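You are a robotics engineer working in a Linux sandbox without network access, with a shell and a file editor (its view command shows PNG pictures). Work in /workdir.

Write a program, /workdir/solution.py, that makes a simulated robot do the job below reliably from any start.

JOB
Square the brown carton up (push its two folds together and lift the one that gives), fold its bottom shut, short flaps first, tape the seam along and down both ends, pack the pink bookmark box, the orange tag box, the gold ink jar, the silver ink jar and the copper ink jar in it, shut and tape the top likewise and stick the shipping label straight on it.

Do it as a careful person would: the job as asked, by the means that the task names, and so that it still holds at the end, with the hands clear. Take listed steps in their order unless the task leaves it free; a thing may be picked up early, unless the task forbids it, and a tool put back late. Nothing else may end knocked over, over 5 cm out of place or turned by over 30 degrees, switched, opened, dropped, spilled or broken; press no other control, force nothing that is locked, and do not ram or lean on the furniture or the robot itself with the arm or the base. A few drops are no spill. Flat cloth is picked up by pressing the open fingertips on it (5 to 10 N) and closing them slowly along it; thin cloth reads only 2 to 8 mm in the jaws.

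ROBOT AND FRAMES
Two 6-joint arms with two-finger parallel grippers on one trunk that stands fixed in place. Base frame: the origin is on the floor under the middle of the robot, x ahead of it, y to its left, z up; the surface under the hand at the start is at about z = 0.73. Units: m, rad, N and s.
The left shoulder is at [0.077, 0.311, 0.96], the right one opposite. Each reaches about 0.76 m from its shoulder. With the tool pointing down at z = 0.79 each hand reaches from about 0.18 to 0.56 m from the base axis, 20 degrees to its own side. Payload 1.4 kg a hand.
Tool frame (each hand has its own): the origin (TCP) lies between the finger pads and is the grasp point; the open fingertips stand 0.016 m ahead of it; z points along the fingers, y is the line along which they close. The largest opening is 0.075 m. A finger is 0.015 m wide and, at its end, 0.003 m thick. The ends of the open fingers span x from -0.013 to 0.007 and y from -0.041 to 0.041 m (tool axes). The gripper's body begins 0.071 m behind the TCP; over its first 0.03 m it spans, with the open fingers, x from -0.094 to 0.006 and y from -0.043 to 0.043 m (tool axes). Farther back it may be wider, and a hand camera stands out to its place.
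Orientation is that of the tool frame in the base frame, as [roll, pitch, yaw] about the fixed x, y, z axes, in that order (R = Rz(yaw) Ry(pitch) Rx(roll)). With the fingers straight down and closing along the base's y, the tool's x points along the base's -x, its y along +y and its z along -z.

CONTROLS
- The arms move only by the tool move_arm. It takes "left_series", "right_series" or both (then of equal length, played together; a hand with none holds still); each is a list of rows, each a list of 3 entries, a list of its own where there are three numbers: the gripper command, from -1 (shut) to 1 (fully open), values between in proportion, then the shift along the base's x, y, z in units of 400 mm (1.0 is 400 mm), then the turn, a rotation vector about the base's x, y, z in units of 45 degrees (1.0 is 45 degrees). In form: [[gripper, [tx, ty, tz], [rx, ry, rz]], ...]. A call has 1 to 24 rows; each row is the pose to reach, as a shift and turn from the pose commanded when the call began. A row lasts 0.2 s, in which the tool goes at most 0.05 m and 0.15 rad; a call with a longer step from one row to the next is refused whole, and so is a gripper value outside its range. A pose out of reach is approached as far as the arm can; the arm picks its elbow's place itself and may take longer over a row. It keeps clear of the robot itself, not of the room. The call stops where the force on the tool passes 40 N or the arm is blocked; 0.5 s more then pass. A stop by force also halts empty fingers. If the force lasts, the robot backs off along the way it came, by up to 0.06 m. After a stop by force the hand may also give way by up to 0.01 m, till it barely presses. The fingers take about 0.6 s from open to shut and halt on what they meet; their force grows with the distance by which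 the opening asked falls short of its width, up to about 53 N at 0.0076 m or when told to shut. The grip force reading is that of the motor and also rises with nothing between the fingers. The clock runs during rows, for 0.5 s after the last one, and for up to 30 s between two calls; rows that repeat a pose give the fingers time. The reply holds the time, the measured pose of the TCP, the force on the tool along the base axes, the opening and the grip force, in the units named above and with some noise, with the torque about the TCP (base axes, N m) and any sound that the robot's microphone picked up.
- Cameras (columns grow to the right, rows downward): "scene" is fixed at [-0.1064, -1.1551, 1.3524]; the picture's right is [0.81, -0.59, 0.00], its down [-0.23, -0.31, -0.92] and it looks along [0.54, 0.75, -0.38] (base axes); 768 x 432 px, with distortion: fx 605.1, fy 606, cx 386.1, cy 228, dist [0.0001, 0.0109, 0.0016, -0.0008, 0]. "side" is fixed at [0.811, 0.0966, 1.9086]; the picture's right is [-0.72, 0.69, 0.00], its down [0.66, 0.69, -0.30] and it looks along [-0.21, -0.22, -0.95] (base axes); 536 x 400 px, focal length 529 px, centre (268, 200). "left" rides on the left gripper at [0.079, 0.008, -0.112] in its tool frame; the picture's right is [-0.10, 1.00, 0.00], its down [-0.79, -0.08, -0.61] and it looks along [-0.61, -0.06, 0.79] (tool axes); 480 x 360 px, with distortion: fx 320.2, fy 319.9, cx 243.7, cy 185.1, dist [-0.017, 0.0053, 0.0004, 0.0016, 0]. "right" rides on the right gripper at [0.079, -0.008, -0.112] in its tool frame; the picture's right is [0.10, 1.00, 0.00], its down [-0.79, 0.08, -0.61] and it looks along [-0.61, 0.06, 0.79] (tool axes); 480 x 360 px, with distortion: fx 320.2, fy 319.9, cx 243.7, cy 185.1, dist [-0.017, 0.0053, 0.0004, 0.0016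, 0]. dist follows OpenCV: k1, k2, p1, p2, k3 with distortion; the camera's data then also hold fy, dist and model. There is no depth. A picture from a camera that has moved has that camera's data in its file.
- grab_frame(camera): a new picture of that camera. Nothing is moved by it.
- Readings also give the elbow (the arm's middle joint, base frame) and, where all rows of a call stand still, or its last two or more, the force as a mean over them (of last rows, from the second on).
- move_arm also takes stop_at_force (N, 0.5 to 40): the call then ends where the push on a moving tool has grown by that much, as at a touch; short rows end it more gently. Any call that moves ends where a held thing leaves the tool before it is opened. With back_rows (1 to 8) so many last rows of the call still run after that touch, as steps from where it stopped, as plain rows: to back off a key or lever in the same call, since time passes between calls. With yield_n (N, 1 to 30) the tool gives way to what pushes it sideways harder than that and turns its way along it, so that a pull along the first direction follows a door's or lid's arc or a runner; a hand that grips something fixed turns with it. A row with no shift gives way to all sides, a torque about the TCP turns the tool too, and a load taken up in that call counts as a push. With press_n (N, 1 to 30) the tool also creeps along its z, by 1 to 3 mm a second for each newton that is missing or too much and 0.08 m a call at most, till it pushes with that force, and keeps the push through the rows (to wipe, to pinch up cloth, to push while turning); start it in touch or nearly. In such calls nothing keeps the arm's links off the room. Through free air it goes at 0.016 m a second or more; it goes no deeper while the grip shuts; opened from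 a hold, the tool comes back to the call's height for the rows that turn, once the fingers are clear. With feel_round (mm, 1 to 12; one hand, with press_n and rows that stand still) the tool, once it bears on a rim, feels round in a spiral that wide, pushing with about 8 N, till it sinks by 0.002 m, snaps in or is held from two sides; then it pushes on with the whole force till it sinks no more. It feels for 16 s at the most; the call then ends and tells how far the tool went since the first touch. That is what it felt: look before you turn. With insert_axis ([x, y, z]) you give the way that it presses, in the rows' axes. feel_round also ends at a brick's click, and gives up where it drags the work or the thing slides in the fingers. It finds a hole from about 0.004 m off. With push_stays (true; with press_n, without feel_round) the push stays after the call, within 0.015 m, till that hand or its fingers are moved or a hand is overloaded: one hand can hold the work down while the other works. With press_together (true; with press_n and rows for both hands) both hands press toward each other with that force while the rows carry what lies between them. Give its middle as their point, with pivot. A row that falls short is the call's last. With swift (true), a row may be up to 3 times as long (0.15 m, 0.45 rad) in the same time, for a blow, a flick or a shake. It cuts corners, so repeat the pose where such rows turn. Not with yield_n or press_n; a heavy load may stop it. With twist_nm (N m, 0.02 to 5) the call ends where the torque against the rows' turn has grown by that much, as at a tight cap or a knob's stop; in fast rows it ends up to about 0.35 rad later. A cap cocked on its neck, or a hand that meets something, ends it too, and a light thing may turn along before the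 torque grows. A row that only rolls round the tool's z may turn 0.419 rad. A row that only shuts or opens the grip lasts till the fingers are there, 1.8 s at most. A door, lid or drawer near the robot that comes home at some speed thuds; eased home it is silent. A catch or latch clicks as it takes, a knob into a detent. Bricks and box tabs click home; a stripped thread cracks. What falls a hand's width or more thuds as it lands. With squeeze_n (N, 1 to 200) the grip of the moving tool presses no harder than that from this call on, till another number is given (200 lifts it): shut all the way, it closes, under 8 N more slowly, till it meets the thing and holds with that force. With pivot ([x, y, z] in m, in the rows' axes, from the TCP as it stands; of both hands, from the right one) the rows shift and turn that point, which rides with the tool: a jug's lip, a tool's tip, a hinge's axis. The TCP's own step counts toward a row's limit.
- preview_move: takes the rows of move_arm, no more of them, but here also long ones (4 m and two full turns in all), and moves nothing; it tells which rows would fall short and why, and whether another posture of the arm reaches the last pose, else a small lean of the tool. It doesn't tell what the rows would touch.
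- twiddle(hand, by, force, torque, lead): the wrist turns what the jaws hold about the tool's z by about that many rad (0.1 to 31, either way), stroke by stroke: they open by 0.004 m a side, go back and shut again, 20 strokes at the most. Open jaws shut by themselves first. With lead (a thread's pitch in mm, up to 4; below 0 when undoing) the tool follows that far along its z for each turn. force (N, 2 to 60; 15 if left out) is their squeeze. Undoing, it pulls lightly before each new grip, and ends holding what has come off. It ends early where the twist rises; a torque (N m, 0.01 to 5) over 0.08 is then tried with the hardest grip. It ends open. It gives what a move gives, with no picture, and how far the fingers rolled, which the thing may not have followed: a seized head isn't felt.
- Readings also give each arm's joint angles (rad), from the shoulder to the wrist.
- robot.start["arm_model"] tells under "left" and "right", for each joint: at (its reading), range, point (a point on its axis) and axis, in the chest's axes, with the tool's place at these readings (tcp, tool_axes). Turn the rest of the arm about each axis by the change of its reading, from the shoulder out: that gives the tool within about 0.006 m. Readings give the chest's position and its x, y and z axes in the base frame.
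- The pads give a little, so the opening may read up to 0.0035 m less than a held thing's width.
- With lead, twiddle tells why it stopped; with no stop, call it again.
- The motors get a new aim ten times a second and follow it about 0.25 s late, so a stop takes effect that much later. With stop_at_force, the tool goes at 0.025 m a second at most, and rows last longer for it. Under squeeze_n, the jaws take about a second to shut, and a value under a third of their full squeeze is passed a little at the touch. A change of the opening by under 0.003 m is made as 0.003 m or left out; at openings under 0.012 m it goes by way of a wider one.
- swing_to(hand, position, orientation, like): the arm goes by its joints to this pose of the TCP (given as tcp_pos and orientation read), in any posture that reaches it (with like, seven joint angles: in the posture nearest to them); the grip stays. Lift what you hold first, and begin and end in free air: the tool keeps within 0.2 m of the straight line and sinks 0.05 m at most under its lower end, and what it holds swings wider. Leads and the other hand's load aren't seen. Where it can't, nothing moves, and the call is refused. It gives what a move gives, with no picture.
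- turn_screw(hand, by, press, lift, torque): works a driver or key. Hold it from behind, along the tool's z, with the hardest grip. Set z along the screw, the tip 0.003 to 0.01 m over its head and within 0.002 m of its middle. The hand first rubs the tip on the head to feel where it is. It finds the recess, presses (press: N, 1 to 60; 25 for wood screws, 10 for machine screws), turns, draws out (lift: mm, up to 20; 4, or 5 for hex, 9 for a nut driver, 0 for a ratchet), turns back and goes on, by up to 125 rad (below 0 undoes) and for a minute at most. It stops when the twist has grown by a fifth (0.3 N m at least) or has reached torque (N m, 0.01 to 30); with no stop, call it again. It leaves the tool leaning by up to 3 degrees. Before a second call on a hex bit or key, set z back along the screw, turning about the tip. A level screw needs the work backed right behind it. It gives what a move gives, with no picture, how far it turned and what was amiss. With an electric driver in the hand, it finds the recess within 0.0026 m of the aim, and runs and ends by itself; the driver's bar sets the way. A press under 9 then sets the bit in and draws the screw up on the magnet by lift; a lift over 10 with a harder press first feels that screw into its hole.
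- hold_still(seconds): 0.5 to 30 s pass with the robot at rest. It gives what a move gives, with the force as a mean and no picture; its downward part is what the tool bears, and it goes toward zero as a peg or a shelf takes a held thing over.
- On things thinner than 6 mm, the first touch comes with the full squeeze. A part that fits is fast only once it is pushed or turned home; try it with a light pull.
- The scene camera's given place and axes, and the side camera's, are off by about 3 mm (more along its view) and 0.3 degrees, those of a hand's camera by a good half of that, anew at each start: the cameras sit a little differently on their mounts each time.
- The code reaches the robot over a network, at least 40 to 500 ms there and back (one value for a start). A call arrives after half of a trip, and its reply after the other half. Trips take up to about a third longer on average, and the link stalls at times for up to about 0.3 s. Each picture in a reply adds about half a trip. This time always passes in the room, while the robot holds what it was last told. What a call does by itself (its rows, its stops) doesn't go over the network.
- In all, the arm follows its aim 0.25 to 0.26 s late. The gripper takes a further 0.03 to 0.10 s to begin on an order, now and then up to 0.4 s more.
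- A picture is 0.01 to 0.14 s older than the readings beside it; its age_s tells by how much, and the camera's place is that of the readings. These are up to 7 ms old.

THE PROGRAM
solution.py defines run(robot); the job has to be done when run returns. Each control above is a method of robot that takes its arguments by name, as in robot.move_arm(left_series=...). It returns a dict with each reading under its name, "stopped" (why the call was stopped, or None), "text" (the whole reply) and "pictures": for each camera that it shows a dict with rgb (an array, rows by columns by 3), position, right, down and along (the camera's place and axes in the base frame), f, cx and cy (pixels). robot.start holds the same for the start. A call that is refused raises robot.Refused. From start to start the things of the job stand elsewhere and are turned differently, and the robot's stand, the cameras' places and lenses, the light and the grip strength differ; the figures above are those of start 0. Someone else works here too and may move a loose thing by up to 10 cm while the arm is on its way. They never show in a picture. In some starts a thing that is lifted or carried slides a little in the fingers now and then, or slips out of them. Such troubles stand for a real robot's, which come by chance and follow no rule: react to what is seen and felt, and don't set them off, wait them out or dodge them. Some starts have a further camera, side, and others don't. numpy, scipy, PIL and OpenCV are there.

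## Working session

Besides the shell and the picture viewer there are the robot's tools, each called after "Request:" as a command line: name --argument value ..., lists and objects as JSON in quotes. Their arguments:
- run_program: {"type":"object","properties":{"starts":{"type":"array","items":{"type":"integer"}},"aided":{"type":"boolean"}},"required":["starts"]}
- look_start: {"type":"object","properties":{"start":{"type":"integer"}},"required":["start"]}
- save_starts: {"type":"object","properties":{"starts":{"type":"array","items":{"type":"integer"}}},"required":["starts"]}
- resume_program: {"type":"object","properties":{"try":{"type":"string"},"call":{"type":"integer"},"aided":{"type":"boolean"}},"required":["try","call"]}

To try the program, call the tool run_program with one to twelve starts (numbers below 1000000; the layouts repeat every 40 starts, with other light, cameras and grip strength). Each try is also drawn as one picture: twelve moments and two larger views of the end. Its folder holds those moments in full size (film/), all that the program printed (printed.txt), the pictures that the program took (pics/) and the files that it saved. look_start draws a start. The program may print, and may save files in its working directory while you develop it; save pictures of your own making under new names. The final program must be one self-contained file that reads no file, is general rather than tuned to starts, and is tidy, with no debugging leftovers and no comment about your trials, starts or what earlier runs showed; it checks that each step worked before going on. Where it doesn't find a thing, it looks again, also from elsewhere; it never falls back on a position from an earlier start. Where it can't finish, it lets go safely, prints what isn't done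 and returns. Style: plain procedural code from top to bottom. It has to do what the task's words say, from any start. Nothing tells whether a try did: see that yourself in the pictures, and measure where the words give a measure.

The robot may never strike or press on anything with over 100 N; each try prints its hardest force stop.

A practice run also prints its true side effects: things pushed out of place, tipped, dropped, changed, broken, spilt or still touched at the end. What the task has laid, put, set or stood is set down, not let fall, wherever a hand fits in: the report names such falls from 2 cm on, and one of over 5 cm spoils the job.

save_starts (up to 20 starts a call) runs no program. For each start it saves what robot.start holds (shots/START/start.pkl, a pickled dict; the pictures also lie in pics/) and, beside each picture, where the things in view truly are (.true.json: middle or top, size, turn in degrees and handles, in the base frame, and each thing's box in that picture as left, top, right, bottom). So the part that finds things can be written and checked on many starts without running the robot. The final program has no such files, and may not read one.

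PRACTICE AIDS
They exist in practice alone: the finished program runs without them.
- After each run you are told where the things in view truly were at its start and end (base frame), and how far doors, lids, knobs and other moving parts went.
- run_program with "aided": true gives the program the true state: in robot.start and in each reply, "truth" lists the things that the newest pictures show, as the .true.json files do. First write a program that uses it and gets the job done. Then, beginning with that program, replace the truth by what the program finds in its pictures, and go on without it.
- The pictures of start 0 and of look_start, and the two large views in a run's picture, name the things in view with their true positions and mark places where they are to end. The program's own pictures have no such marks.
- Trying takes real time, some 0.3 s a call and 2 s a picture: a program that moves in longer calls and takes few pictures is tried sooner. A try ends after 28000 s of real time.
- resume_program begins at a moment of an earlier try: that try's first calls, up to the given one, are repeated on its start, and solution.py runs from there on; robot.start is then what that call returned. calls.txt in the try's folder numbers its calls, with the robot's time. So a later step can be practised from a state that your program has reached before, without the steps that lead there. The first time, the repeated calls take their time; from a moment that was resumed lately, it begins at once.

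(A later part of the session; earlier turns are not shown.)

```bash
cd /workdir && cat src/carton.py src/things.py src/survey.py
```

```text
# ---------------------------------------------------------------- the carton's model

LONG, WIDE, TALL, CARD, FLAP = 0.22, 0.15, 0.101, 0.0035, 0.0763


def carton(middle, axes, opened, flaps):
    """Axes: along the long walls, across them, bottom to top. Flaps: four at the bottom, four at the top, in degrees inward."""
    return {'middle': np.asarray(middle, float), 'axes': axes, 'opened': float(opened), 'flaps': np.asarray(flaps, float)}


def folds(c):
    """The middles of the four folds; wall k runs from fold k to the next, and walls 0 and 2 are the long ones."""
    u, v, _ = c['axes'].T
    half = WIDE / 2 * (np.sin(np.radians(c['opened'])) * v - np.cos(np.radians(c['opened'])) * u)
    return c['middle'] + np.array([-LONG / 2 * u - half, LONG / 2 * u - half, LONG / 2 * u + half, -LONG / 2 * u + half])


def hinge(c, k):
    """Middle of the hinge of flap k, with the directions along it, out of the wall and out of the carton's end."""
    a, b = folds(c)[[k % 4, (k + 1) % 4]]
    along, end = unit(b - a), c['axes'][:, 2] * (1 if k > 3 else -1)
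    out = cross(along, c['axes'][:, 2])
    return (a + b) / 2 + out * CARD / 2 + end * (0.047 if k % 2 else 0.051), along, out, end


def flap_frame(c, k, angle=None):
    """The hinge of flap k, the direction from it to the flap's edge and the flap's outer normal."""
    at, _, out, end = hinge(c, k)
    a = np.radians(c['flaps'][k] if angle is None else angle)
    return at, np.cos(a) * end - np.sin(a) * out, np.cos(a) * out + np.sin(a) * end


def plates(c):
    """The four walls and the eight flaps as boxes."""
    walls, flaps = [], []
    for k in range(8):
        at, along, out, end = hinge(c, k)
        _, reach, normal = flap_frame(c, k)
        half = (WIDE if k % 2 else LONG) / 2
        flaps.append(box(at + reach * FLAP / 2, np.stack([along, reach, normal], 1), [half - 0.003, FLAP / 2, CARD / 2]))
        if k < 4:
            walls.append(box(at - end * ((at - c['middle']) @ end), np.stack([along, end, out], 1), [half, TALL / 2, CARD / 2]))
    return walls + flaps


def moved(c, turn=np.eye(3), about=None, by=0):
    about = c['middle'] if about is None else about
    return dict(c, middle=about + turn @ (c['middle'] - about) + by, axes=turn @ c['axes'])


def corners(boxes):
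    signs = np.array([[x, y, z] for x in (-1, 1) for y in (-1, 1) for z in (-1, 1)])
    return np.vstack([middle + (signs * half) @ axes.T for middle, axes, half in boxes])


def on_table(c):
    return moved(c, by=(TABLE - corners(plates(c))[:, 2].min()) * EZ)


def bench():
    """The carton's working place, on the table and clear of the tray, and the turn of its long walls that suits both arms there."""
    place = vec(max(np.clip(S['edge'] + 0.16, 0.43, 0.445), S['edge'] + 0.065), min(-0.2, corners(S['things']['tray'])[:, 1].min() - 0.155), 0)
    return place, bearing(place - shoulder('right')) - 59


def note_carton(c):
    S['carton'], S['things']['carton'] = c, plates(c)


# ---------------------------------------------------------------- how the things look

TITLES = {'flat': 'flat carton', 'tray': 'tray', 'gun': 'tape gun', 'label': 'shipping label', 'pink': 'pink bookmark box', 'orange': 'orange tag box',
          'gold': 'gold ink jar', 'silver': 'silver ink jar', 'copper': 'copper ink jar'}
# For each thing the step and the turns with which it is sought, and the share of its outline that must be found.
SEARCH = {'flat': (0.012, np.arange(0, 180, 8), 0.55), 'tray': (0.012, np.arange(0, 180, 8), 0.3), 'gun': (0.01, np.arange(0, 360, 8), 0.4),
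          'label': (0.01, np.arange(-60, 61, 10), 0.45), 'pink': (0.008, np.arange(0, 180, 8), 0.45), 'orange': (0.008, np.arange(0, 180, 10), 0.45),
          'gold': (0.005, [0], 0.35), 'silver': (0.005, [0], 0.3), 'copper': (0.005, [0], 0.35)}


def part(at, middle, half, colour, form=CUBE):
    return box(at[0] + at[1] @ middle, at[1], half), colour, form


def placed(x, z):
    return vec(x[0], x[1], z), rot(EZ, x[2])


def flat_carton(x):
    u = heading(x[2])
    return carton(vec(x[0], x[1], TABLE + 0.0061), np.stack([u, EZ, cross(u, EZ)], 1), 2, np.zeros(8))


def carton_parts(c):
    return [(plate, 'tan', CUBE) for plate in plates(c)]


def flat_parts(x, colour='card'):
    """The upper face of the flat carton."""
    every, thin = plates(flat_carton(x)), 0.0015
    return [(box(every[k][0] + thin * EZ - trim * every[k][1][:, 1], every[k][1], every[k][2] - vec(0, trim, thin)), colour, CUBE)
            for k, trim in ((1, 0), (2, 0), (5, 0.0004), (6, 0.0009), (9, 0.0004), (10, 0.0009))]


def thing_parts(name, x, rise=0.0):
    """The parts by which a loose thing is known, at a place and turn x."""
    at = placed(x, TABLE + rise)
    if name == 'flat':
        return flat_parts(x)
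    if name == 'gun':
        return [part(at, vec(-0.0023, 0.006, 0.03), (0.0536, 0.0536, 0.024), 'tape', DRUM), part(at, vec(-0.0023, 0.006, 0.054), (0.0355, 0.0355, 0.001), 'red', DRUM),
                part(at, vec(-0.1257, -0.0225, 0.0295), (0.0635, 0.01, 0.015), 'red')]
    if name == 'label':
        return [part(at, vec(0, 0, 0.0745), (0.051, 0.0387, 0.0002), 'white'), part(at, vec(0.036, 0, 0.037), (0.0535, 0.0586, 0.0366), 'silver')]
    if name == 'tray':
        return [part(at, vec(0, 0, 0.005), (0.125, 0.1, 0.005), 'green')]
    if name in JARS:
        return [part(at, vec(0, 0, 0.036), (0.0187, 0.0187, 0.008), name, DRUM)]
    return [part(at, vec(0, 0, 0.003 + SIZES[name][2] / 2), SIZES[name] / 2, name)]


def known(*but):
    """The boxes of the things that may hide others."""
    return [b for name, boxes in S['things'].items() if name not in but + ('tray', 'beyond') for b in boxes]


def slops(views):
    return [(0.0015, 0.005) if view['name'] in HANDS else (0.002, 0.003) for view in views]


def doubt(information, yaw, lever):
    """How far a fitted thing may be off, from what is known of its place and, at this index, its turn."""
    spread = np.sqrt(np.diag(np.linalg.inv(information)))
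    return max(spread[0], spread[1], lever * np.radians(spread[yaw]))


def fit_thing(name, x, views, rise=0.0):
    """Fits a thing near x in the two views that show that place best. Gives its place and turn, and how sure that is: from 1 on it can be grasped by it."""
    points = corners([p[0] for p in thing_parts(name, x, rise)])

    def worth(view):
        sight = points.mean(0) - view['pose'][0]
        return in_sight(view, (points + points.mean(0)) / 2, []).mean() * view['K'][0, 0] * sight[2] ** 2 / np.linalg.norm(sight) ** 3

    views = sorted(views, key=worth)[::-1][:2]
    views = [view for view in views if worth(view) >= 0.5 * worth(views[0])]
    step, _, need = SEARCH[name]
    x, found, _, information = refine(lambda x: thing_parts(name, x, rise), x, vec(0.02, 0.02, 0.01 if name in JARS else 10), views, known(name), slops(views),
                                      (1.2 * step, 0.006, 0.004, 0.003), 0.004 if name in JARS else 0.007)
    off = doubt(information, 2, 0.18 if name == 'gun' else 0.1)
    log('  fit', name, x, 'found %.2f doubt %.1f' % (found, 1000 * off), [(v['name'], int(worth(v))) for v in views], error(name, x))
    return x, found / need if off < 0.004 and views[0]['name'] in HANDS and worth(views[0]) > 250 else min(found / need, 0.99) * min(1, 0.004 / off)


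def locate(name, views, middle, extent):
    step, yaws, _ = SEARCH[name]
    peaks = search(lambda x: thing_parts(name, x)[:1 if name == 'label' else None], views, [] if name == 'tray' else known(name), middle, extent, step, yaws, 3)
    fits = [fit_thing(name, x, views) for x in peaks]
    return max(zip(fits, (1.25, 1.05, 1)), key=lambda f: f[0][1] * f[1])[0]


def note(name, x, rise=0.0):
    """Keeps a thing's place and turn, and the room that it takes."""
    S['at'][name] = x
    if name == 'gun':
        p, G = lying_gun(x)
        S['things'][name] = [box(p, G, [0.05, 0.05, 0.027]), box(p + G @ vec(0.085, -0.04, 0), G, [0.032, 0.024, 0.027]),
                             box(p + G @ vec(-0.125, -0.025, 0), G, [0.065, 0.011, 0.015])]
    elif name == 'label':
        S['things'][name] = [part(placed(x, TABLE), vec(0.033, 0, 0.0375), (0.059, 0.06, 0.0375), None)[0]]
    elif name == 'tray':
        S['things'][name] = [thing_parts(name, x)[0][0]]
    else:
        foot = TABLE + rise + (0.004 if gaps(vec(x[0], x[1], TABLE), S['things']['tray']) <= 0 else 0)
        S['things'][name] = [box(*placed(x, foot + SIZES[name][2] / 2), SIZES[name] / 2)]


def look_down(target, lean=0.0, hand=None):
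    """A view from above a place, by the camera of the nearer hand."""
    hand = hand or ('left' if target[1] > -0.08 else 'right')
    if np.linalg.norm((tip(OTHER[hand]) - target)[:2]) < 0.25:
        park(OTHER[hand])
    S['grip'][hand] = -1
    aim_camera(hand, vec(target[0], target[1], TABLE + 0.02), lean * EY - EZ, 0.34)
    return picture(hand)


def seek(name, views):
    """Finds a loose thing on the table. Till the views show it well, more are taken: from above its likeliest place, and all over the table."""
    S['things'].pop(name, None)
    spots = sorted([vec(x, y, 0) for x in (0.38, 0.58) for y in (-0.55, -0.2, 0.15)], key=lambda p: np.linalg.norm((p - S['at'].get(name, 0 * p))[:2]))
    for k in range(9):
        x, sureness = locate(name, views, vec(0.5, -0.18), (0.32, 0.62))
        if sureness >= 1:
            return note(name, x)
        views.append(look_down(spots[k // 2] if k % 2 else corners([p[0] for p in thing_parts(name, x)]).mean(0), 0.25 * (0, 1, -1)[k // 2 % 3]))
    raise Trouble('the %s is not to be found' % TITLES[name])


def recheck(name, hand):
    """Looks at a thing again from the hand that hovers over it. Gives the rigid motion by which it is off, or None if that is more than a little."""
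    old, views, at, opening = S['at'][name], [picture(hand)], goal(hand), S['grip'][hand]
    x, sureness = fit_thing(name, old, views)
    if sureness < 1.2:
        x, sureness = max((x, sureness), locate(name, views, old, (0.12, 0.12)), key=lambda f: f[1])
    if sureness >= 1:
        note(name, x)
    else:
        seek(name, views + [picture(camera) for camera in S['fixed']])
        park(OTHER[hand])
    x = S['at'][name]
    turn = rot(EZ, 0 if name in JARS else wrap(x[2] - old[2], 180 if name in SIZES else 360))
    if np.linalg.norm((x - old)[:2]) > 0.015 or turn[0, 0] < 0.99:
        return None
    if sureness < 1:
        S['grip'][hand] = opening
        travel(hand, at)
        settle(hand)
    return vec(x[0], x[1], 0) - turn @ vec(old[0], old[1], 0), turn


def level(c):
    """The carton resting on the table, with the axis that is most nearly upright quite so."""
    up = c['axes'][:, np.abs(c['axes'][2]).argmax()]
    return on_table(moved(c, from_rotvec(cross(up, EZ) * np.sign(up[2]))))


def altered(c, x):
    """The carton shifted, turned, sheared and with its flaps bent by the numbers x."""
    return dict(moved(c, from_rotvec(np.radians(x[3:6])), by=x[:3]), opened=c['opened'] + x[6], flaps=c['flaps'] + x[7:])


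def flap_angle(c, k, views):
    """The angle at which the views show the edges of flap k best."""
    angles, others = np.arange(-20, 125, 4), known('carton')
    scores = -((angles - c['flaps'][k]) / 30) ** 2
    for i, angle in enumerate(angles):
        for view in views:
            line = contour(view, carton_parts(bent(c, [k], angle)), others, 0.007)
            if len(line['points']) > 3:
                miss, sure, pixel = edges(view, line, 0.003)
                scores[i] += (np.minimum(sure, 0.5) * np.exp(-0.5 * (miss / (pixel + 0.001)) ** 2) - 0.2).sum()
    return angles[scores.argmax()]


def fit_carton(c, views, wide=False):
    """The carton as the views show it near where it is thought to be, and the share of its outline that they show there."""
    c = level(c)
    if wide:
        x = search(lambda x: carton_parts(moved(c, rot(EZ, x[2]))), views, [], c['middle'], (0.13, 0.13), 0.012, np.arange(-42, 43, 7))[0]
        c = moved(c, rot(EZ, x[2]), by=vec(*(x[:2] - c['middle'][:2]), 0))
    spread = np.r_[0.015, 0.015, 0.001, 0.3, 0.3, 5, 0.3 if c['flaps'].max() > 80 else 4, np.where(c['flaps'] > 80, 0.01, 3)]
    slop = [(0.0015, 0.005) if view['name'] in HANDS else (0.0008, 0.0008) for view in views]
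    x, found, _, information = refine(lambda x: carton_parts(altered(c, x)), np.zeros(15), spread, views, known('carton'), slop, (0.018, 0.012, 0.007, 0.004, 0.003), blur=1)
    return level(altered(c, x)), found * min(1, 0.005 / doubt(information, 5, 0.09))


def carton_in_sight(hand):
    """The share of the carton's corners that a free hand's camera has before it."""
    place, axes = within(pose(hand), camera_mount(hand))
    x, y, z = ((corners(plates(S['carton'])) - place) @ axes).T
    return 0 if S['push'][hand].any() or len(S['held'][hand]) else np.mean((z > 0.06) & (np.abs(x) < 0.7 * z) & (y > -0.52 * z) & (y < 0.3 * z))


def see_carton(loose=(), free=None):
    """Looks where the carton is, and at what angles its loose flaps stand. Gives how far it is from where it was thought to be.
    Where the views leave a doubt it looks again with every camera, and then from elsewhere with a free hand."""
    before, hand = S['carton'], max(HANDS, key=carton_in_sight)
    names = ['scene'] + [hand] * int(carton_in_sight(hand) > 0.25)
    views = [picture(name) for name in names]
    if before['opened'] < 5 and see_flat(views):
        S['maybe'] = []
        return np.linalg.norm(folds(S['carton']) - folds(before), axis=1).max()
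    for effort in range(4 if free else 2):
        c, found = fit_carton(before, views)
        if found < 0.72:
            c, found = max([(c, found + 0.03)] + [fit_carton(guess, views, True) for guess in [before] + S['maybe']], key=lambda fit: fit[1])
        for k in loose:
            c = bent(c, [k], flap_angle(c, k, views))
        if len(loose):
            c, found = fit_carton(c, views)
        c = judge(c, found, effort, views)
        if found > 0.6 - 0.04 * effort:
            note_carton(c)
            S['maybe'] = []
            return np.linalg.norm(folds(c) - folds(before), axis=1).max()
        if effort == 0:
            views += [picture(name) for name in S['fixed'] if name not in names]
        elif free:
            aim_camera(free, c['middle'], unit(c['middle'] - shoulder(free)) * (effort - 1) - EZ, 0.42)
            views.append(picture(free))
    raise Trouble('the carton is not as it should be')


def view_carton(loose=()):
    """Looks at the carton with the scene camera and, from its other side, with that of the left hand."""
    S['grip']['left'] = -1
    aim_camera('left', S['carton']['middle'], heading(-75) - 0.75 * EZ, 0.44)
    see_carton(loose, 'right')
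    park('left')


# ---------------------------------------------------------------- calibration

FAULT_SPREAD = vec(0.02, 0.035, 0.035, 0.07, 0.07, 0.1, 0.018, 0.014, 0.004, 0.012, 0.012)


def vantage_points(hand, parts, count):
    """Joint angles, as different as can be, from which a hand's camera sees the flat carton."""
    at, axes = camera_mount(hand)
    sight, outline = unit(axes @ vec(0, -0.17, 1)), np.vstack(vertices(parts))
    R = np.concatenate([tool_axes()] * 3)
    p = outline.mean(0) - np.repeat([0.3, 0.36, 0.43], len(tool_axes()))[:, None] * (R @ sight) - R @ at
    local = ((outline - p[:, None]) @ R - at) @ axes
    shown = ((np.abs(local[..., 0]) < 0.72 * local[..., 2]) & (np.abs(local[..., 1] + 0.12 * local[..., 2]) < 0.42 * local[..., 2])).mean(1)
    good = (pose_costs(hand, p, R, obstacles(), S['want'][OTHER[hand]], 0) < 1.0) & (p[:, 2] > TABLE + 0.15) & ((R @ sight)[:, 2] < -0.55) & (shown > 0.75)
    q = joints(hand, p[good], R[good])
    if len(q) < count:
        raise Trouble('the %s camera cannot be brought over the carton' % hand)
    chosen = [q[((R @ sight)[good, 2] - shown[good]).argmin()]]
    while len(chosen) < count:
        chosen.append(q[np.min([np.linalg.norm((q - c) * vec(2, 1.5, 1.5, 1.2, 1.2, 0.6), axis=1) for c in chosen], 0).argmax()])
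    for i in range(1, count):
        chosen[i:] = sorted(chosen[i:], key=lambda c: np.abs(c - chosen[i - 1]).max())
    return chosen


def sight_carton(view, x, wide):
    """Corrects a view's pose by the flat carton; the pose may be off by wide degrees. Gives the share of the outline found, the pose and what is known of it."""
    p, R = view['pose']
    grid = np.linspace(-wide, wide, 15)
    spins = np.array([from_rotvec(R @ np.radians([a, b, c])) for a in grid for b in grid for c in grid[1::2]])
    scores = cover(view, flat_parts(x, 'warm'), lambda points: p + (points - p) @ spins, 0.012)
    view = dict(view, pose=(p, spins[np.argmax(scores)] @ R))
    balance(view, flat_parts(x))
    if view['name'] not in S['cast']:
        return 0, view['pose'], None
    parts, slop = flat_parts(x), (0.02, 0.06) if view['name'] in HANDS else (0.008, 0.005)
    _, found, change, information = refine(lambda _: parts, vec(), vec(), [view], [], [slop], (0.02, 0.012, 0.007, 0.004, 0.003, 0.002), 0.005)
    return found, nudged(view['pose'], change), information[:6, :6]


def fit_fault(hand, views):
    """The arm's faults that explain best where its camera was found to be."""
    def misses(fault):
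        poses = [within(true_pose(hand, view['q'], fault), view['mount']) for view in views]
        return np.concatenate([view['weight'] @ np.r_[p - view['pose'][0], rotvec(R @ view['pose'][1].T)] for view, (p, R) in zip(views, poses)] + [fault / FAULT_SPREAD])

    S['fault'][hand] = least_squares(misses, S['fault'][hand], x_scale=FAULT_SPREAD, loss='soft_l1', f_scale=2).x


def calibrate(hand, x):
    """Looks at the flat carton from several postures and learns how the arm's readings differ from where its hand is.
    Gives the carton's place and turn, with its two ends told apart."""
    views, S['grip'][hand], S['fault'][hand] = [], -1, np.zeros(11)
    for q in vantage_points(hand, flat_parts(x), 8):
        travel(hand, true_pose(hand, q), roughly=True)
        view = picture(hand)
        ways = [x] if views else [x, x + vec(0, 0, 180)]
        (found, view['pose'], information), way = max(((sight_carton(view, way, 11 if len(views) < 3 else 5), way) for way in ways), key=lambda r: r[0][0])
        log('sight', hand, round(found, 2), way)
        if found > 0.6:
            x = way
            view['weight'] = np.linalg.inv(np.linalg.cholesky(4 * np.linalg.inv(information) + np.diag(np.repeat([0.001, 0.003], 3) ** 2)))
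            views.append(view)
            fit_fault(hand, views)
    log('   fault', np.round(S['fault'][hand] * np.r_[[57.3] * 6, [1000] * 3, 57.3, 57.3], 1))
    if len(views) < 5:
        raise Trouble('the %s camera does not see the flat carton well' % hand)
    return x


def find_flat(views):
    """The flat carton's place and turn, and the share of its outline that the views show."""
    step, yaws, _ = SEARCH['flat']
    x = search(lambda x: flat_parts(x, 'warm'), views, [], vec(0.48, -0.2), (0.25, 0.35), step, yaws)[0]
    for view in views:
        balance(view, flat_parts(x))
    return max((refine(flat_parts, x + vec(0, 0, a), vec(0.02, 0.02, 5), views, [], slops(views), (0.015, 0.008, 0.004, 0.003))[:2] for a in (0, 180)), key=lambda fit: fit[1])


def see_flat(views):
    """Whether the carton lies flat about where it was; if so, its place is noted."""
    c = S['carton']
    x = vec(*c['middle'][:2], bearing(c['axes'][:, 0]))
    for start in [x] + search(lambda x: flat_parts(x, 'warm'), views, [], x, (0.15, 0.15), 0.012, x[2] + np.arange(-48, 49, 8)):
        x, found = refine(flat_parts, start, vec(0.02, 0.02, 5), views, known('carton'), slops(views), (0.015, 0.008, 0.004, 0.003))[:2]
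        log('  flat', x, round(found, 2), error('flat', x))
        if found > 0.72:
            note_carton(flat_carton(x))
            return True
    return False


def table_edge(views):
    """Where the table's front edge runs: the line across the base's x, before the tray, at which the views' brightness steps most."""
    xs, ys = corners(S['things']['tray'])[:, 0].min() + np.arange(-0.09, -0.012, 0.002), np.arange(-0.65, 0.35, 0.02)
    points, scores = np.stack(np.broadcast_arrays(xs[:, None], ys, TABLE), -1), 0
    for view in views:
        before, behind = [sample(view['look'], pixels(view, points + side * EX)[0]) for side in (-0.004, 0.004)]
        shown = in_sight(view, points.reshape(-1, 3), known()).reshape(points.shape[:2])
        step = cv2.blur((behind - before) / (behind + before + 1)[..., :1] * shown[..., None], (7, 1))
        scores += np.minimum(np.linalg.norm(step, axis=-1), 0.2).sum(1)
    log('edge', xs[scores.argmax()], xs[-1], (scores / scores.max() * 9).astype(int)[::3])
    return xs[scores.argmax()]


def fence():
    """Keeps the arms off the back of the table and off what lies left of the tray, where other people's things stand."""
    side = corners(S['things']['tray'])[:, 1].max()
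    S['things']['beyond'] = [box([S['edge'] + 0.72, 0, TABLE], np.eye(3), [0.25, 1, 0.3]), box([0.7, side + 0.34, TABLE], np.eye(3), [0.5, 0.3, 0.11])]


def survey():
    """Calibrates the arms and cameras on the flat carton and finds the things of the job."""
    S['things'], S['nudge'], S['cast'] = {'beyond': [box([0.7, 0, TABLE], np.eye(3), [0.5, 1, 0.11])]}, {}, {}
    for hand in HANDS:
        park(hand)
    fixed = [picture(name) for name in S['fixed']]
    x, found = find_flat(fixed)
    if found < SEARCH['flat'][2]:
        x, found = find_flat([look_down(vec(0.45, -0.2, 0))])
    log('flat', x, found, error('flat', x))
    if found < SEARCH['flat'][2]:
        raise Trouble('the flat carton is not to be found')
    S['things']['beyond'].append(box([x[0] + 0.55, 0, 0.9], np.eye(3), [0.25, 1, 0.2]))
    views = []
    for hand, spots in (('right', [(0.05, -0.33)]), ('left', [(-0.04, 0.34), (0.14, 0.3)])):
        x = calibrate(hand, x)
        views += [look_down(vec(x[0] + ahead, x[1] + aside, 0), hand=hand) for ahead, aside in spots]
    for view in fixed:
        _, (p, R), _ = sight_carton(view, x, 1)
        S['nudge'][view['name']] = np.r_[p - view['pose'][0], rotvec(R @ view['pose'][1].T)]
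    views += [picture(name) for name in S['fixed']]
    note_carton(flat_carton(x))
    if not see_flat(views[3:]) or np.linalg.norm((S['carton']['middle'] - x)[:2]) > 0.008:
        raise Trouble('the flat carton was moved')
    for name in ('gun', 'label', 'tray') + tuple(SIZES)[:3] + ('copper', 'silver'):
        seek(name, views)
    S['edge'], S['home'] = table_edge(views), S['at']['gun']
    fence()
```

```bash
cd /workdir && cat src/turn.py src/flaps.py
```

```text
# ---------------------------------------------------------------- turning the carton over

def lay_down():
    """Clasps the standing carton between the two hands' fingertips and lifts it, so that it swings onto its far wall."""
    c, (place, yaw) = S['carton'], bench()
    place, yaw, along = place - 0.03 * EY, yaw - 9, seam(c, 0)[1]
    spot = c['axes'].T @ (0.042 * cross(along, EZ) - 0.022 * EZ)
    turn = wrap(yaw - bearing(along), 180)
    start, end = c['middle'] + c['axes'] @ spot, place + rot(EZ, turn) @ rot(along, -90) @ c['axes'] @ spot
    states = []
    for tipped, share, lift in ((0, 0, 0), (25, 0, 0), (50, 0, 0.006), (105, 0.5, 0.03), (105, 1, 0.03), (90, 1, 0)):
        s = on_table(moved(c, rot(EZ, turn * share) @ rot(along, -tipped)))
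        states.append((moved(s, by=(start + (end - start) * share - s['middle'] - s['axes'] @ spot) * vec(1, 1, 0) + lift * EZ), rot(EZ, turn * share) @ along))
    ways, sides = {}, {'left': 1, 'right': -1}
    for hand, side in sides.items():
        S['grip'][hand] = -1
        stages = [touches(s['middle'] + s['axes'] @ spot - side * (LONG / 2 + CARD) * line, side * line, boxes=obstacles('carton'), soft=plates(s), force=6 * line)
                  for s, line in states]
        for i in (0, -1):
            stages[i]['off'] = -0.03 * side * states[i][1]
        ways[hand], cost = plan(hand, stages)
        log('clasp', hand, 'cost %.1f' % cost)
        must(ways[hand], 'the %s hand cannot clasp the carton' % hand)

    def at(i, gap=0.0, force=0):
        return {h: [shifted(ways[h][i], -gap * side * states[i][1]) + (force * side * states[i][1],)] for h, side in sides.items()}

    for hand, way in at(0, 0.025).items():
        travel(hand, way[0][:2])
    settle(*HANDS, tries=1)
    must(see_carton() < 0.012, 'the carton was moved')
    S['maybe'] = [states[i][0] for i in (0, 3, 5)]
    move(**at(0, 0.002), step=0.01, rest=0)
    for i in range(len(states)):
        move(**at(i, 0, 9), step=0.01, turn=0.08, rest=8 if i == 2 else 1)
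    move(**at(-1))
    move(**at(-1, 0.03), step=0.015)
    note_carton(states[-1][0])


def swinging(c, axis, angle, place, yaw):
    """States of a carton that is lifted, tipped about a level axis, turned by yaw and set down at a place."""
    def state(share, lift):
        s = on_table(moved(c, rot(EZ, yaw * share ** 1.5) @ rot(axis, angle * min(1, 1.15 * share))))
        return moved(s, by=(place - c['middle']) * vec(1, 1, 0) * share + lift * EZ)

    count = int(max(abs(angle), abs(yaw)) / 20) + 2
    return [c] + [state(i / count, 0.018) for i in range(count + 1)] + [state(1, 0)]


def flap_holds(hand, states, flaps):
    """The easiest way to take the carton through its states by one of these flaps: cost and tool poses, the first and last off the flap."""
    best, c, boxes = (np.inf, None), states[0], obstacles('carton')
    for k in flaps:
        at, reach, normal = flap_frame(c, k)
        spots = [at + reach * (FLAP - 0.018) + hinge(c, k)[1] * side for side in (-0.025, 0, 0.025)]
        p, R = [np.concatenate(part) for part in zip(*[pinches(spot, normal, 0)['poses'] for spot in spots])]
        off = p + 0.05 * reach - 0.02 * R[..., 2]
        cost = sum(pose_costs(hand, at, R, boxes + plates(c), None, 0.035) for at in (p, off)) + 100 * (R[..., 2] @ reach > -0.3)
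        p, off, R, cost = p[cost < 20], off[cost < 20], R[cost < 20], cost[cost < 20]
        way = [(s['middle'] + (at - c['middle']) @ c['axes'] @ s['axes'].T, s['axes'] @ c['axes'].T @ R)
               for s, at in [(c, off)] + [(s, p) for s in states] + [(states[-1], off)]]
        if len(cost):
            cost = cost + np.max([pose_costs(hand, p, R, boxes) for p, R in way], 0)
            i = cost.argmin()
            best = min(best, (cost[i], [(p[i], R[i]) for p, R in way]), key=lambda b: b[0])
    return best


def take_round(choices, flaps):
    """Takes the carton by a flap through the easiest of several (extra cost, list of states)."""
    (cost, way), extra, states = min(((flap_holds('right', states, flaps), extra, states) for extra, states in choices), key=lambda b: b[0][0] + b[1])
    log('round', 'cost %.1f' % cost, [i for i, s in enumerate(choices) if s[1] is states])
    must(cost < 60, 'no flap of the carton is within reach')
    open_to('right', 0.035)
    travel('right', way[0])
    settle('right', tries=1)
    go('right', way[1], step=0.02)
    must(grip('right', 0, rows=4, squeeze_n=15) > 0.001, 'the fingers missed the flap')
    S['maybe'] = states[::3]
    must(go('right', *way[2:-2], step=0.02, turn=0.1) and width('right') > 0.001, 'the carton slipped from the fingers')
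    go('right', shifted(way[-2], -0.003 * EZ), step=0.006)
    grip('right', 0.035, squeeze_n=200)
    go('right', way[-1], step=0.02)
    note_carton(states[-1])


def stand(end, leeway=1.0):
    """Brings the carton to stand at its working place with this end up."""
    (place, yaw), flaps = bench(), range(4 * end, 4 * end + 4)
    for k in range(7):
        view_carton()
        c = S['carton']
        out, turn = hinge(c, 4 * end)[3], wrap(yaw - bearing(c['axes'][:, 0]), 180)
        if out[2] < -0.5:
            lay_down()
        elif out[2] < 0.5:
            choices = [(0, swinging(c, cross(out, EZ), 90, place, spin)) for spin in range(-150, -80, 10)]
            take_round(choices + [(12, swinging(c, EX, 0, place - 0.03 * EY, wrap(yaw - 100 - bearing(out))))], flaps)
        elif max(abs(turn) / 5, np.linalg.norm((c['middle'] - place)[:2]) / 0.015) < leeway + 0.15 * max(k - 2, 0):
            return
        elif S['packed'] or c['flaps'][flaps].max() > 25:
            slide(vec(*place[:2], bearing(c['axes'][:, 0]) + turn), [(LONG / 2 + CARD) * EX, (WIDE / 2 + CARD) * EY], c['middle'][2] + 0.015, 8)
        else:
            take_round([(0, swinging(c, EX, 0, place, turn))], flaps)
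    raise Trouble('the carton does not come to stand where it should')


# ---------------------------------------------------------------- folding the flaps

def bent(c, flaps, angle):
    angles = c['flaps'].copy()
    angles[list(flaps)] = angle
    return dict(c, flaps=angles)


def squared(c, k):
    """The carton once it is square, the wall of flap k having kept its middle."""
    s = dict(c, opened=90.0)
    return moved(s, by=hinge(c, k)[0] - hinge(s, k)[0])


def tuck_way(hand, c, k, steps, sweep):
    """The easiest way to take flap k between the fingers and fold it through steps of flap angle, hand angle and opening.
    Gives the poses, the first two of which lead to the flap, and the point of the outer finger that bears on it."""
    s, other = squared(c, k), S['want'][OTHER[hand]]
    at, reach, normal = flap_frame(s, k, 0)
    axis, along = cross(normal, reach), hinge(s, k)[1]
    spots = [0.054 * reach + along * side for side in np.linspace(-1, 1, 9) * (0.052 if k % 2 else 0.08)]
    p0, R0 = [np.concatenate(part) for part in zip(*[pinches(spot, normal, 0)['poses'] for spot in spots])]
    keep = R0[..., 2] @ reach < -0.3
    p0, R0 = p0[keep], R0[keep]
    corner = np.where(R0[..., 0] @ reach < 0, 0.007, -0.004)[:, None] * EX + 0.016 * EZ
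    ahead = (R0 @ corner[..., None])[..., 0]
    now = rot(EZ, bearing(hinge(c, k)[1]) - bearing(along)) @ rot(axis, c['flaps'][k])
    way = [(at + (p0 - ahead + back * (0.04 * reach - 0.015 * R0[..., 2])) @ now.T, now @ R0) for back in (1, 0)]
    costs = [pose_costs(hand, p, R, obstacles('carton') + plates(c), other, 0.04) for p, R in way]
    for flap, angle, opening in steps:
        p = at + (p0 + CARD / 2 * normal) @ rot(axis, flap).T - (ahead + opening / 2 * normal) @ rot(axis, angle).T
        way.append((p, rot(axis, angle) @ R0))
        rest = [b for i, b in enumerate(plates(s)) if i != 4 + k]
        costs.append(pose_costs(hand, *way[-1], obstacles('carton'), other, opening, soft=rest))
    costs.append(pose_costs(hand, *way[-1], obstacles('carton') + sweep, None, opening))
    i = (np.max(costs, 0) + 0.1 * np.sum(costs, 0)).argmin()
    log('tuck', k, 'cost %.1f' % np.array(costs)[:, i].max(), np.array(costs)[:, i].round(0))
    return [(p[i], R[i]) for p, R in way], corner[i], np.sign(R0[i][:, 1] @ normal) * EY


def tuck(hand, k, last, sweep=()):
    """Bends a flap in between the fingers, then opens them and pushes it on to its last angle with the outer one."""
    c, most = S['carton'], 68 if k in (0, 2) else 57
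    held = [(a, a, CARD) for a in np.linspace(c['flaps'][k], most, 5)]
    pushed = [(a, a - back, opening) for a, back, opening in zip(np.linspace(most, 84 if k % 2 else 77, 5)[1:], (8, 22, 38, 55), (0.012, 0.019, 0.027, 0.035))]
    pushed += [((85 + last) / 2, 20, 0.035), (last, 15, 0.035)] if k % 2 else [(last, 12, 0.035)]
    (near, start, *way), corner, outer = tuck_way(hand, c, k, held + pushed, list(sweep))
    open_to(hand, 0.04)
    travel(hand, near)
    settle(hand, tries=1)
    go(hand, start, step=0.02)
    must(grip(hand, 0, rows=4, squeeze_n=40) > 0.001, 'the fingers missed the flap')
    must(go(hand, way[0] + (-(3 if k % 2 else 5.5) * EZ,), *way[1:5], turn=0.08), 'the flap does not fold')
    log('   held lag %.0f' % (1000 * lag(hand)))
    for (angle, _, opening), pose in zip(pushed, way[5:]):
        open_to(hand, opening)
        S['point'][hand] = corner + opening / 2 * outer
        go(hand, pose + (-(4 if k % 2 else 6) / np.sin(np.radians(angle)) * EZ,), step=0.01, turn=0.08, rest=0)
        settle(hand, tol=0.004, tries=2)
    must(lag(hand) < 0.018, 'the flap does not fold')
    note_carton(bent(squared(c, k), [k], last))
    return way[-2]


def leave_flap(hand, k, above):
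    S['trim'][hand] *= 0
    out = hinge(S['carton'], k)[2]
    go(hand, shifted(above, 0.004 * EZ) + (0 * EZ,), shifted(above, 0.03 * EZ + 0.005 * out), step=0.008)
    S['point'][hand] = TIP
    withdraw(hand, (hinge(S['carton'], k)[0][2] + 0.1 - tip(hand)[2]) * EZ + 0.01 * out)
    note_carton(bent(S['carton'], [k], 0.55 * S['carton']['flaps'][k] - 5))


def crease(k):
    """Pushes a short flap into the carton and pinches it against its wall, so that it stays down."""
    c = S['carton']
    at, along, out, end = hinge(c, k)
    p, R = [np.concatenate(part) for part in zip(*[pinches(at + along * side, out, 0)['poses'] for side in np.arange(-0.045, 0.046, 0.015)])]
    p, R = p[R[..., 2] @ end < -0.7] - 0.016 * R[R[..., 2] @ end < -0.7][..., 2], R[R[..., 2] @ end < -0.7]
    steps = [(0.07, 0.008, 0.075), (0.025, 0.008, 0.075), (0, 0.016, 0.075), (-0.032, 0.02, 0.075), (-0.032, 0.012, 0.045), (-0.032, 0.004, 0.02), (-0.032, 0.003, 0.006)]
    boxes = obstacles('carton') + [b for i, b in enumerate(plates(c)) if i not in (4 + k, k % 4)]
    costs = [pose_costs('right', p + height * end - inward * out, R, boxes, None, opening) for height, inward, opening in steps]
    i = (np.max(costs, 0) + 0.1 * np.sum(costs, 0)).argmin()
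    log('crease', k, 'cost %.1f' % np.array(costs)[:, i].max(), np.array(costs)[:, i].round(0))
    way = [(p[i] + height * end - inward * out, R[i]) for height, inward, _ in steps]
    open_to('right', 0.075)
    travel('right', way[0])
    settle('right', tries=1)
    S['point']['right'] = vec(0.001, -0.038 * np.sign(R[i][:, 1] @ out), 0.016)
    go('right', way[1], way[2] + (-3 * EZ,), way[3] + (-4 * EZ,), step=0.01)
    for j in (4, 5, 6):
        open_to('right', steps[j][2])
        go('right', way[j] + (-2 * EZ,), step=0.005, rest=2)
    for j in (5, 4, 3):
        open_to('right', steps[j][2])
        go('right', way[j], step=0.005)
    go('right', way[2] + (0 * EZ,), way[1], step=0.006)
    go('right', way[0])
    S['point']['right'] = TIP
    note_carton(bent(c, [k], 88))


def seam(c, end):
    """The middle of the shut end's outer face and the direction along it, away from the left arm."""
    u = c['axes'][:, 0]
    return (hinge(c, 4 * end)[0] + hinge(c, 4 * end + 2)[0]) / 2 + CARD / 2 * EZ, u * np.sign(u @ (c['middle'] - shoulder('left')))


def press_pose(end, height, back=0.075):
    """The left hand over the near end of the seam, a finger on either side of it."""
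    middle, along = seam(S['carton'], end)
    return tip_at(middle - back * along + height * EZ, frame(along - EZ, -EZ), FACE)


def press_flaps(end):
    """The left hand's open fingers, one on each long flap, press both shut and stay there."""
    open_to('left', 0.075)
    travel('left', press_pose(end, 0.075))
    settle('left', tries=2)
    S['point']['left'] = FACE
    aside, bias = 0.004 * cross(EZ, seam(S['carton'], end)[1]), np.zeros(3)
    for height, opening, force in ((0.045, 0.075, 0), (0.03, 0.075, 1.5), (0.018, 0.068, 3.5), (0.008, 0.058, 5.5), (0, 0.05, 8), (0, 0.05, 13)):
        open_to('left', opening)
        p, R = shifted(press_pose(end, height), aside)
        go('left', (p + bias, R, -force * EZ), step=0.01)
        miss = p + R @ FACE - tip('left')
        bias = np.clip(bias + 0.6 * miss, -0.015, 0.015) * vec(1, 1, 0)
        log('   press', height, (-1000 * miss @ shaft(S['carton'])[0]).round(0))
    must(np.linalg.norm(miss) < 0.028, 'the long flaps do not go down')
    note_carton(bent(S['carton'], range(4 * end, 4 * end + 4), 90))


def bear(hand, spots, force, others, sweep=()):
    """Presses down on the easiest of some spots of the carton, clear of the other arm at these joint angles."""
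    p, R = [np.concatenate(part) for part in zip(*[touching(spot, tool_axes(), -EZ) for spot in spots])]
    boxes = obstacles('carton') + list(sweep)
    cost = np.max([pose_costs(hand, p, R, boxes, q, 0, plates(S['carton'])) for q in others], 0) + 3 * (1 + R[:, 2, 2]) ** 2
    cost += pose_costs(hand, p + 0.04 * EZ, R, boxes) + (give(hand, p, R, force * EZ) / 0.05) ** 2
    hold = p[cost.argmin()], R[cost.argmin()]
    log('bear', hand, 'cost %.1f' % cost.min())
    S['point'][hand], S['grip'][hand] = TIP, -1
    travel(hand, shifted(hold, 0.035 * EZ))
    settle(hand, tries=1)
    go(hand, shifted(hold, 0.004 * EZ), step=0.01, rest=0)
    go(hand, hold + (-force * EZ,))


def lift_off(hand, by=0.03 * EZ):
    go(hand, shifted(goal(hand), by) + (0 * EZ,), step=0.01)
    S['point'][hand] = TIP


def sweep_of(k):
    return [plates(bent(S['carton'], [k], a))[4 + k] for a in (0, 20, 35, 50, 65, 80)]


def fold_flaps(end):
    """The near short flap is creased so that it stays down; the right hand holds the far one, then the first long one, while the left folds on."""
    c = S['carton']
    along = seam(c, end)[1]
    across = cross(EZ, along)
    near, far = sorted((4 * end + 1, 4 * end + 3), key=lambda k: hinge(c, k)[0] @ along)
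    second, first = sorted((4 * end, 4 * end + 2), key=lambda k: hinge(c, k)[0] @ across)
    if c['flaps'][[first, second]].max() < 25:
        if c['flaps'][near] < 45:
            leave_flap('right', near, tuck('right', near, 120))
            see_carton()
        crease(near)
        stand(end, 1.4)
        mark('creased')
        above = tuck('right', far, 98, sweep_of(first))
        see_carton()
    if c['flaps'][[first, second]].min() < 38:
        above_first = tuck('left', first, 86)
        if S['push']['right'].any():
            leave_flap('right', far, above)
        note_carton(bent(S['carton'], [near, far], 90))
        see_carton()
        middle = seam(S['carton'], end)[0]
        bear('right', [middle + s * along + 0.028 * across for s in (0.03, 0.055, 0.08)], 9, [S['want']['left'], joints('left', *press_pose(end, 0.075))], sweep_of(second))
        leave_flap('left', first, above_first)
        note_carton(bent(S['carton'], [first], 90))
        see_carton()
        mark('first')
        leave_flap('left', second, tuck('left', second, 86))
        see_carton()
    press_flaps(end)
    if S['push']['right'].any():
        lift_off('right')
    see_carton()
    views = [picture('scene'), picture('right')]
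    angles = [flap_angle(S['carton'], k, views) for k in (first, second)]
    log('long flaps', angles)
    if min(angles) < 72:
        note_carton(bent(S['carton'], [first, second], np.array(angles)))
        raise Trouble('a long flap has sprung up')
```

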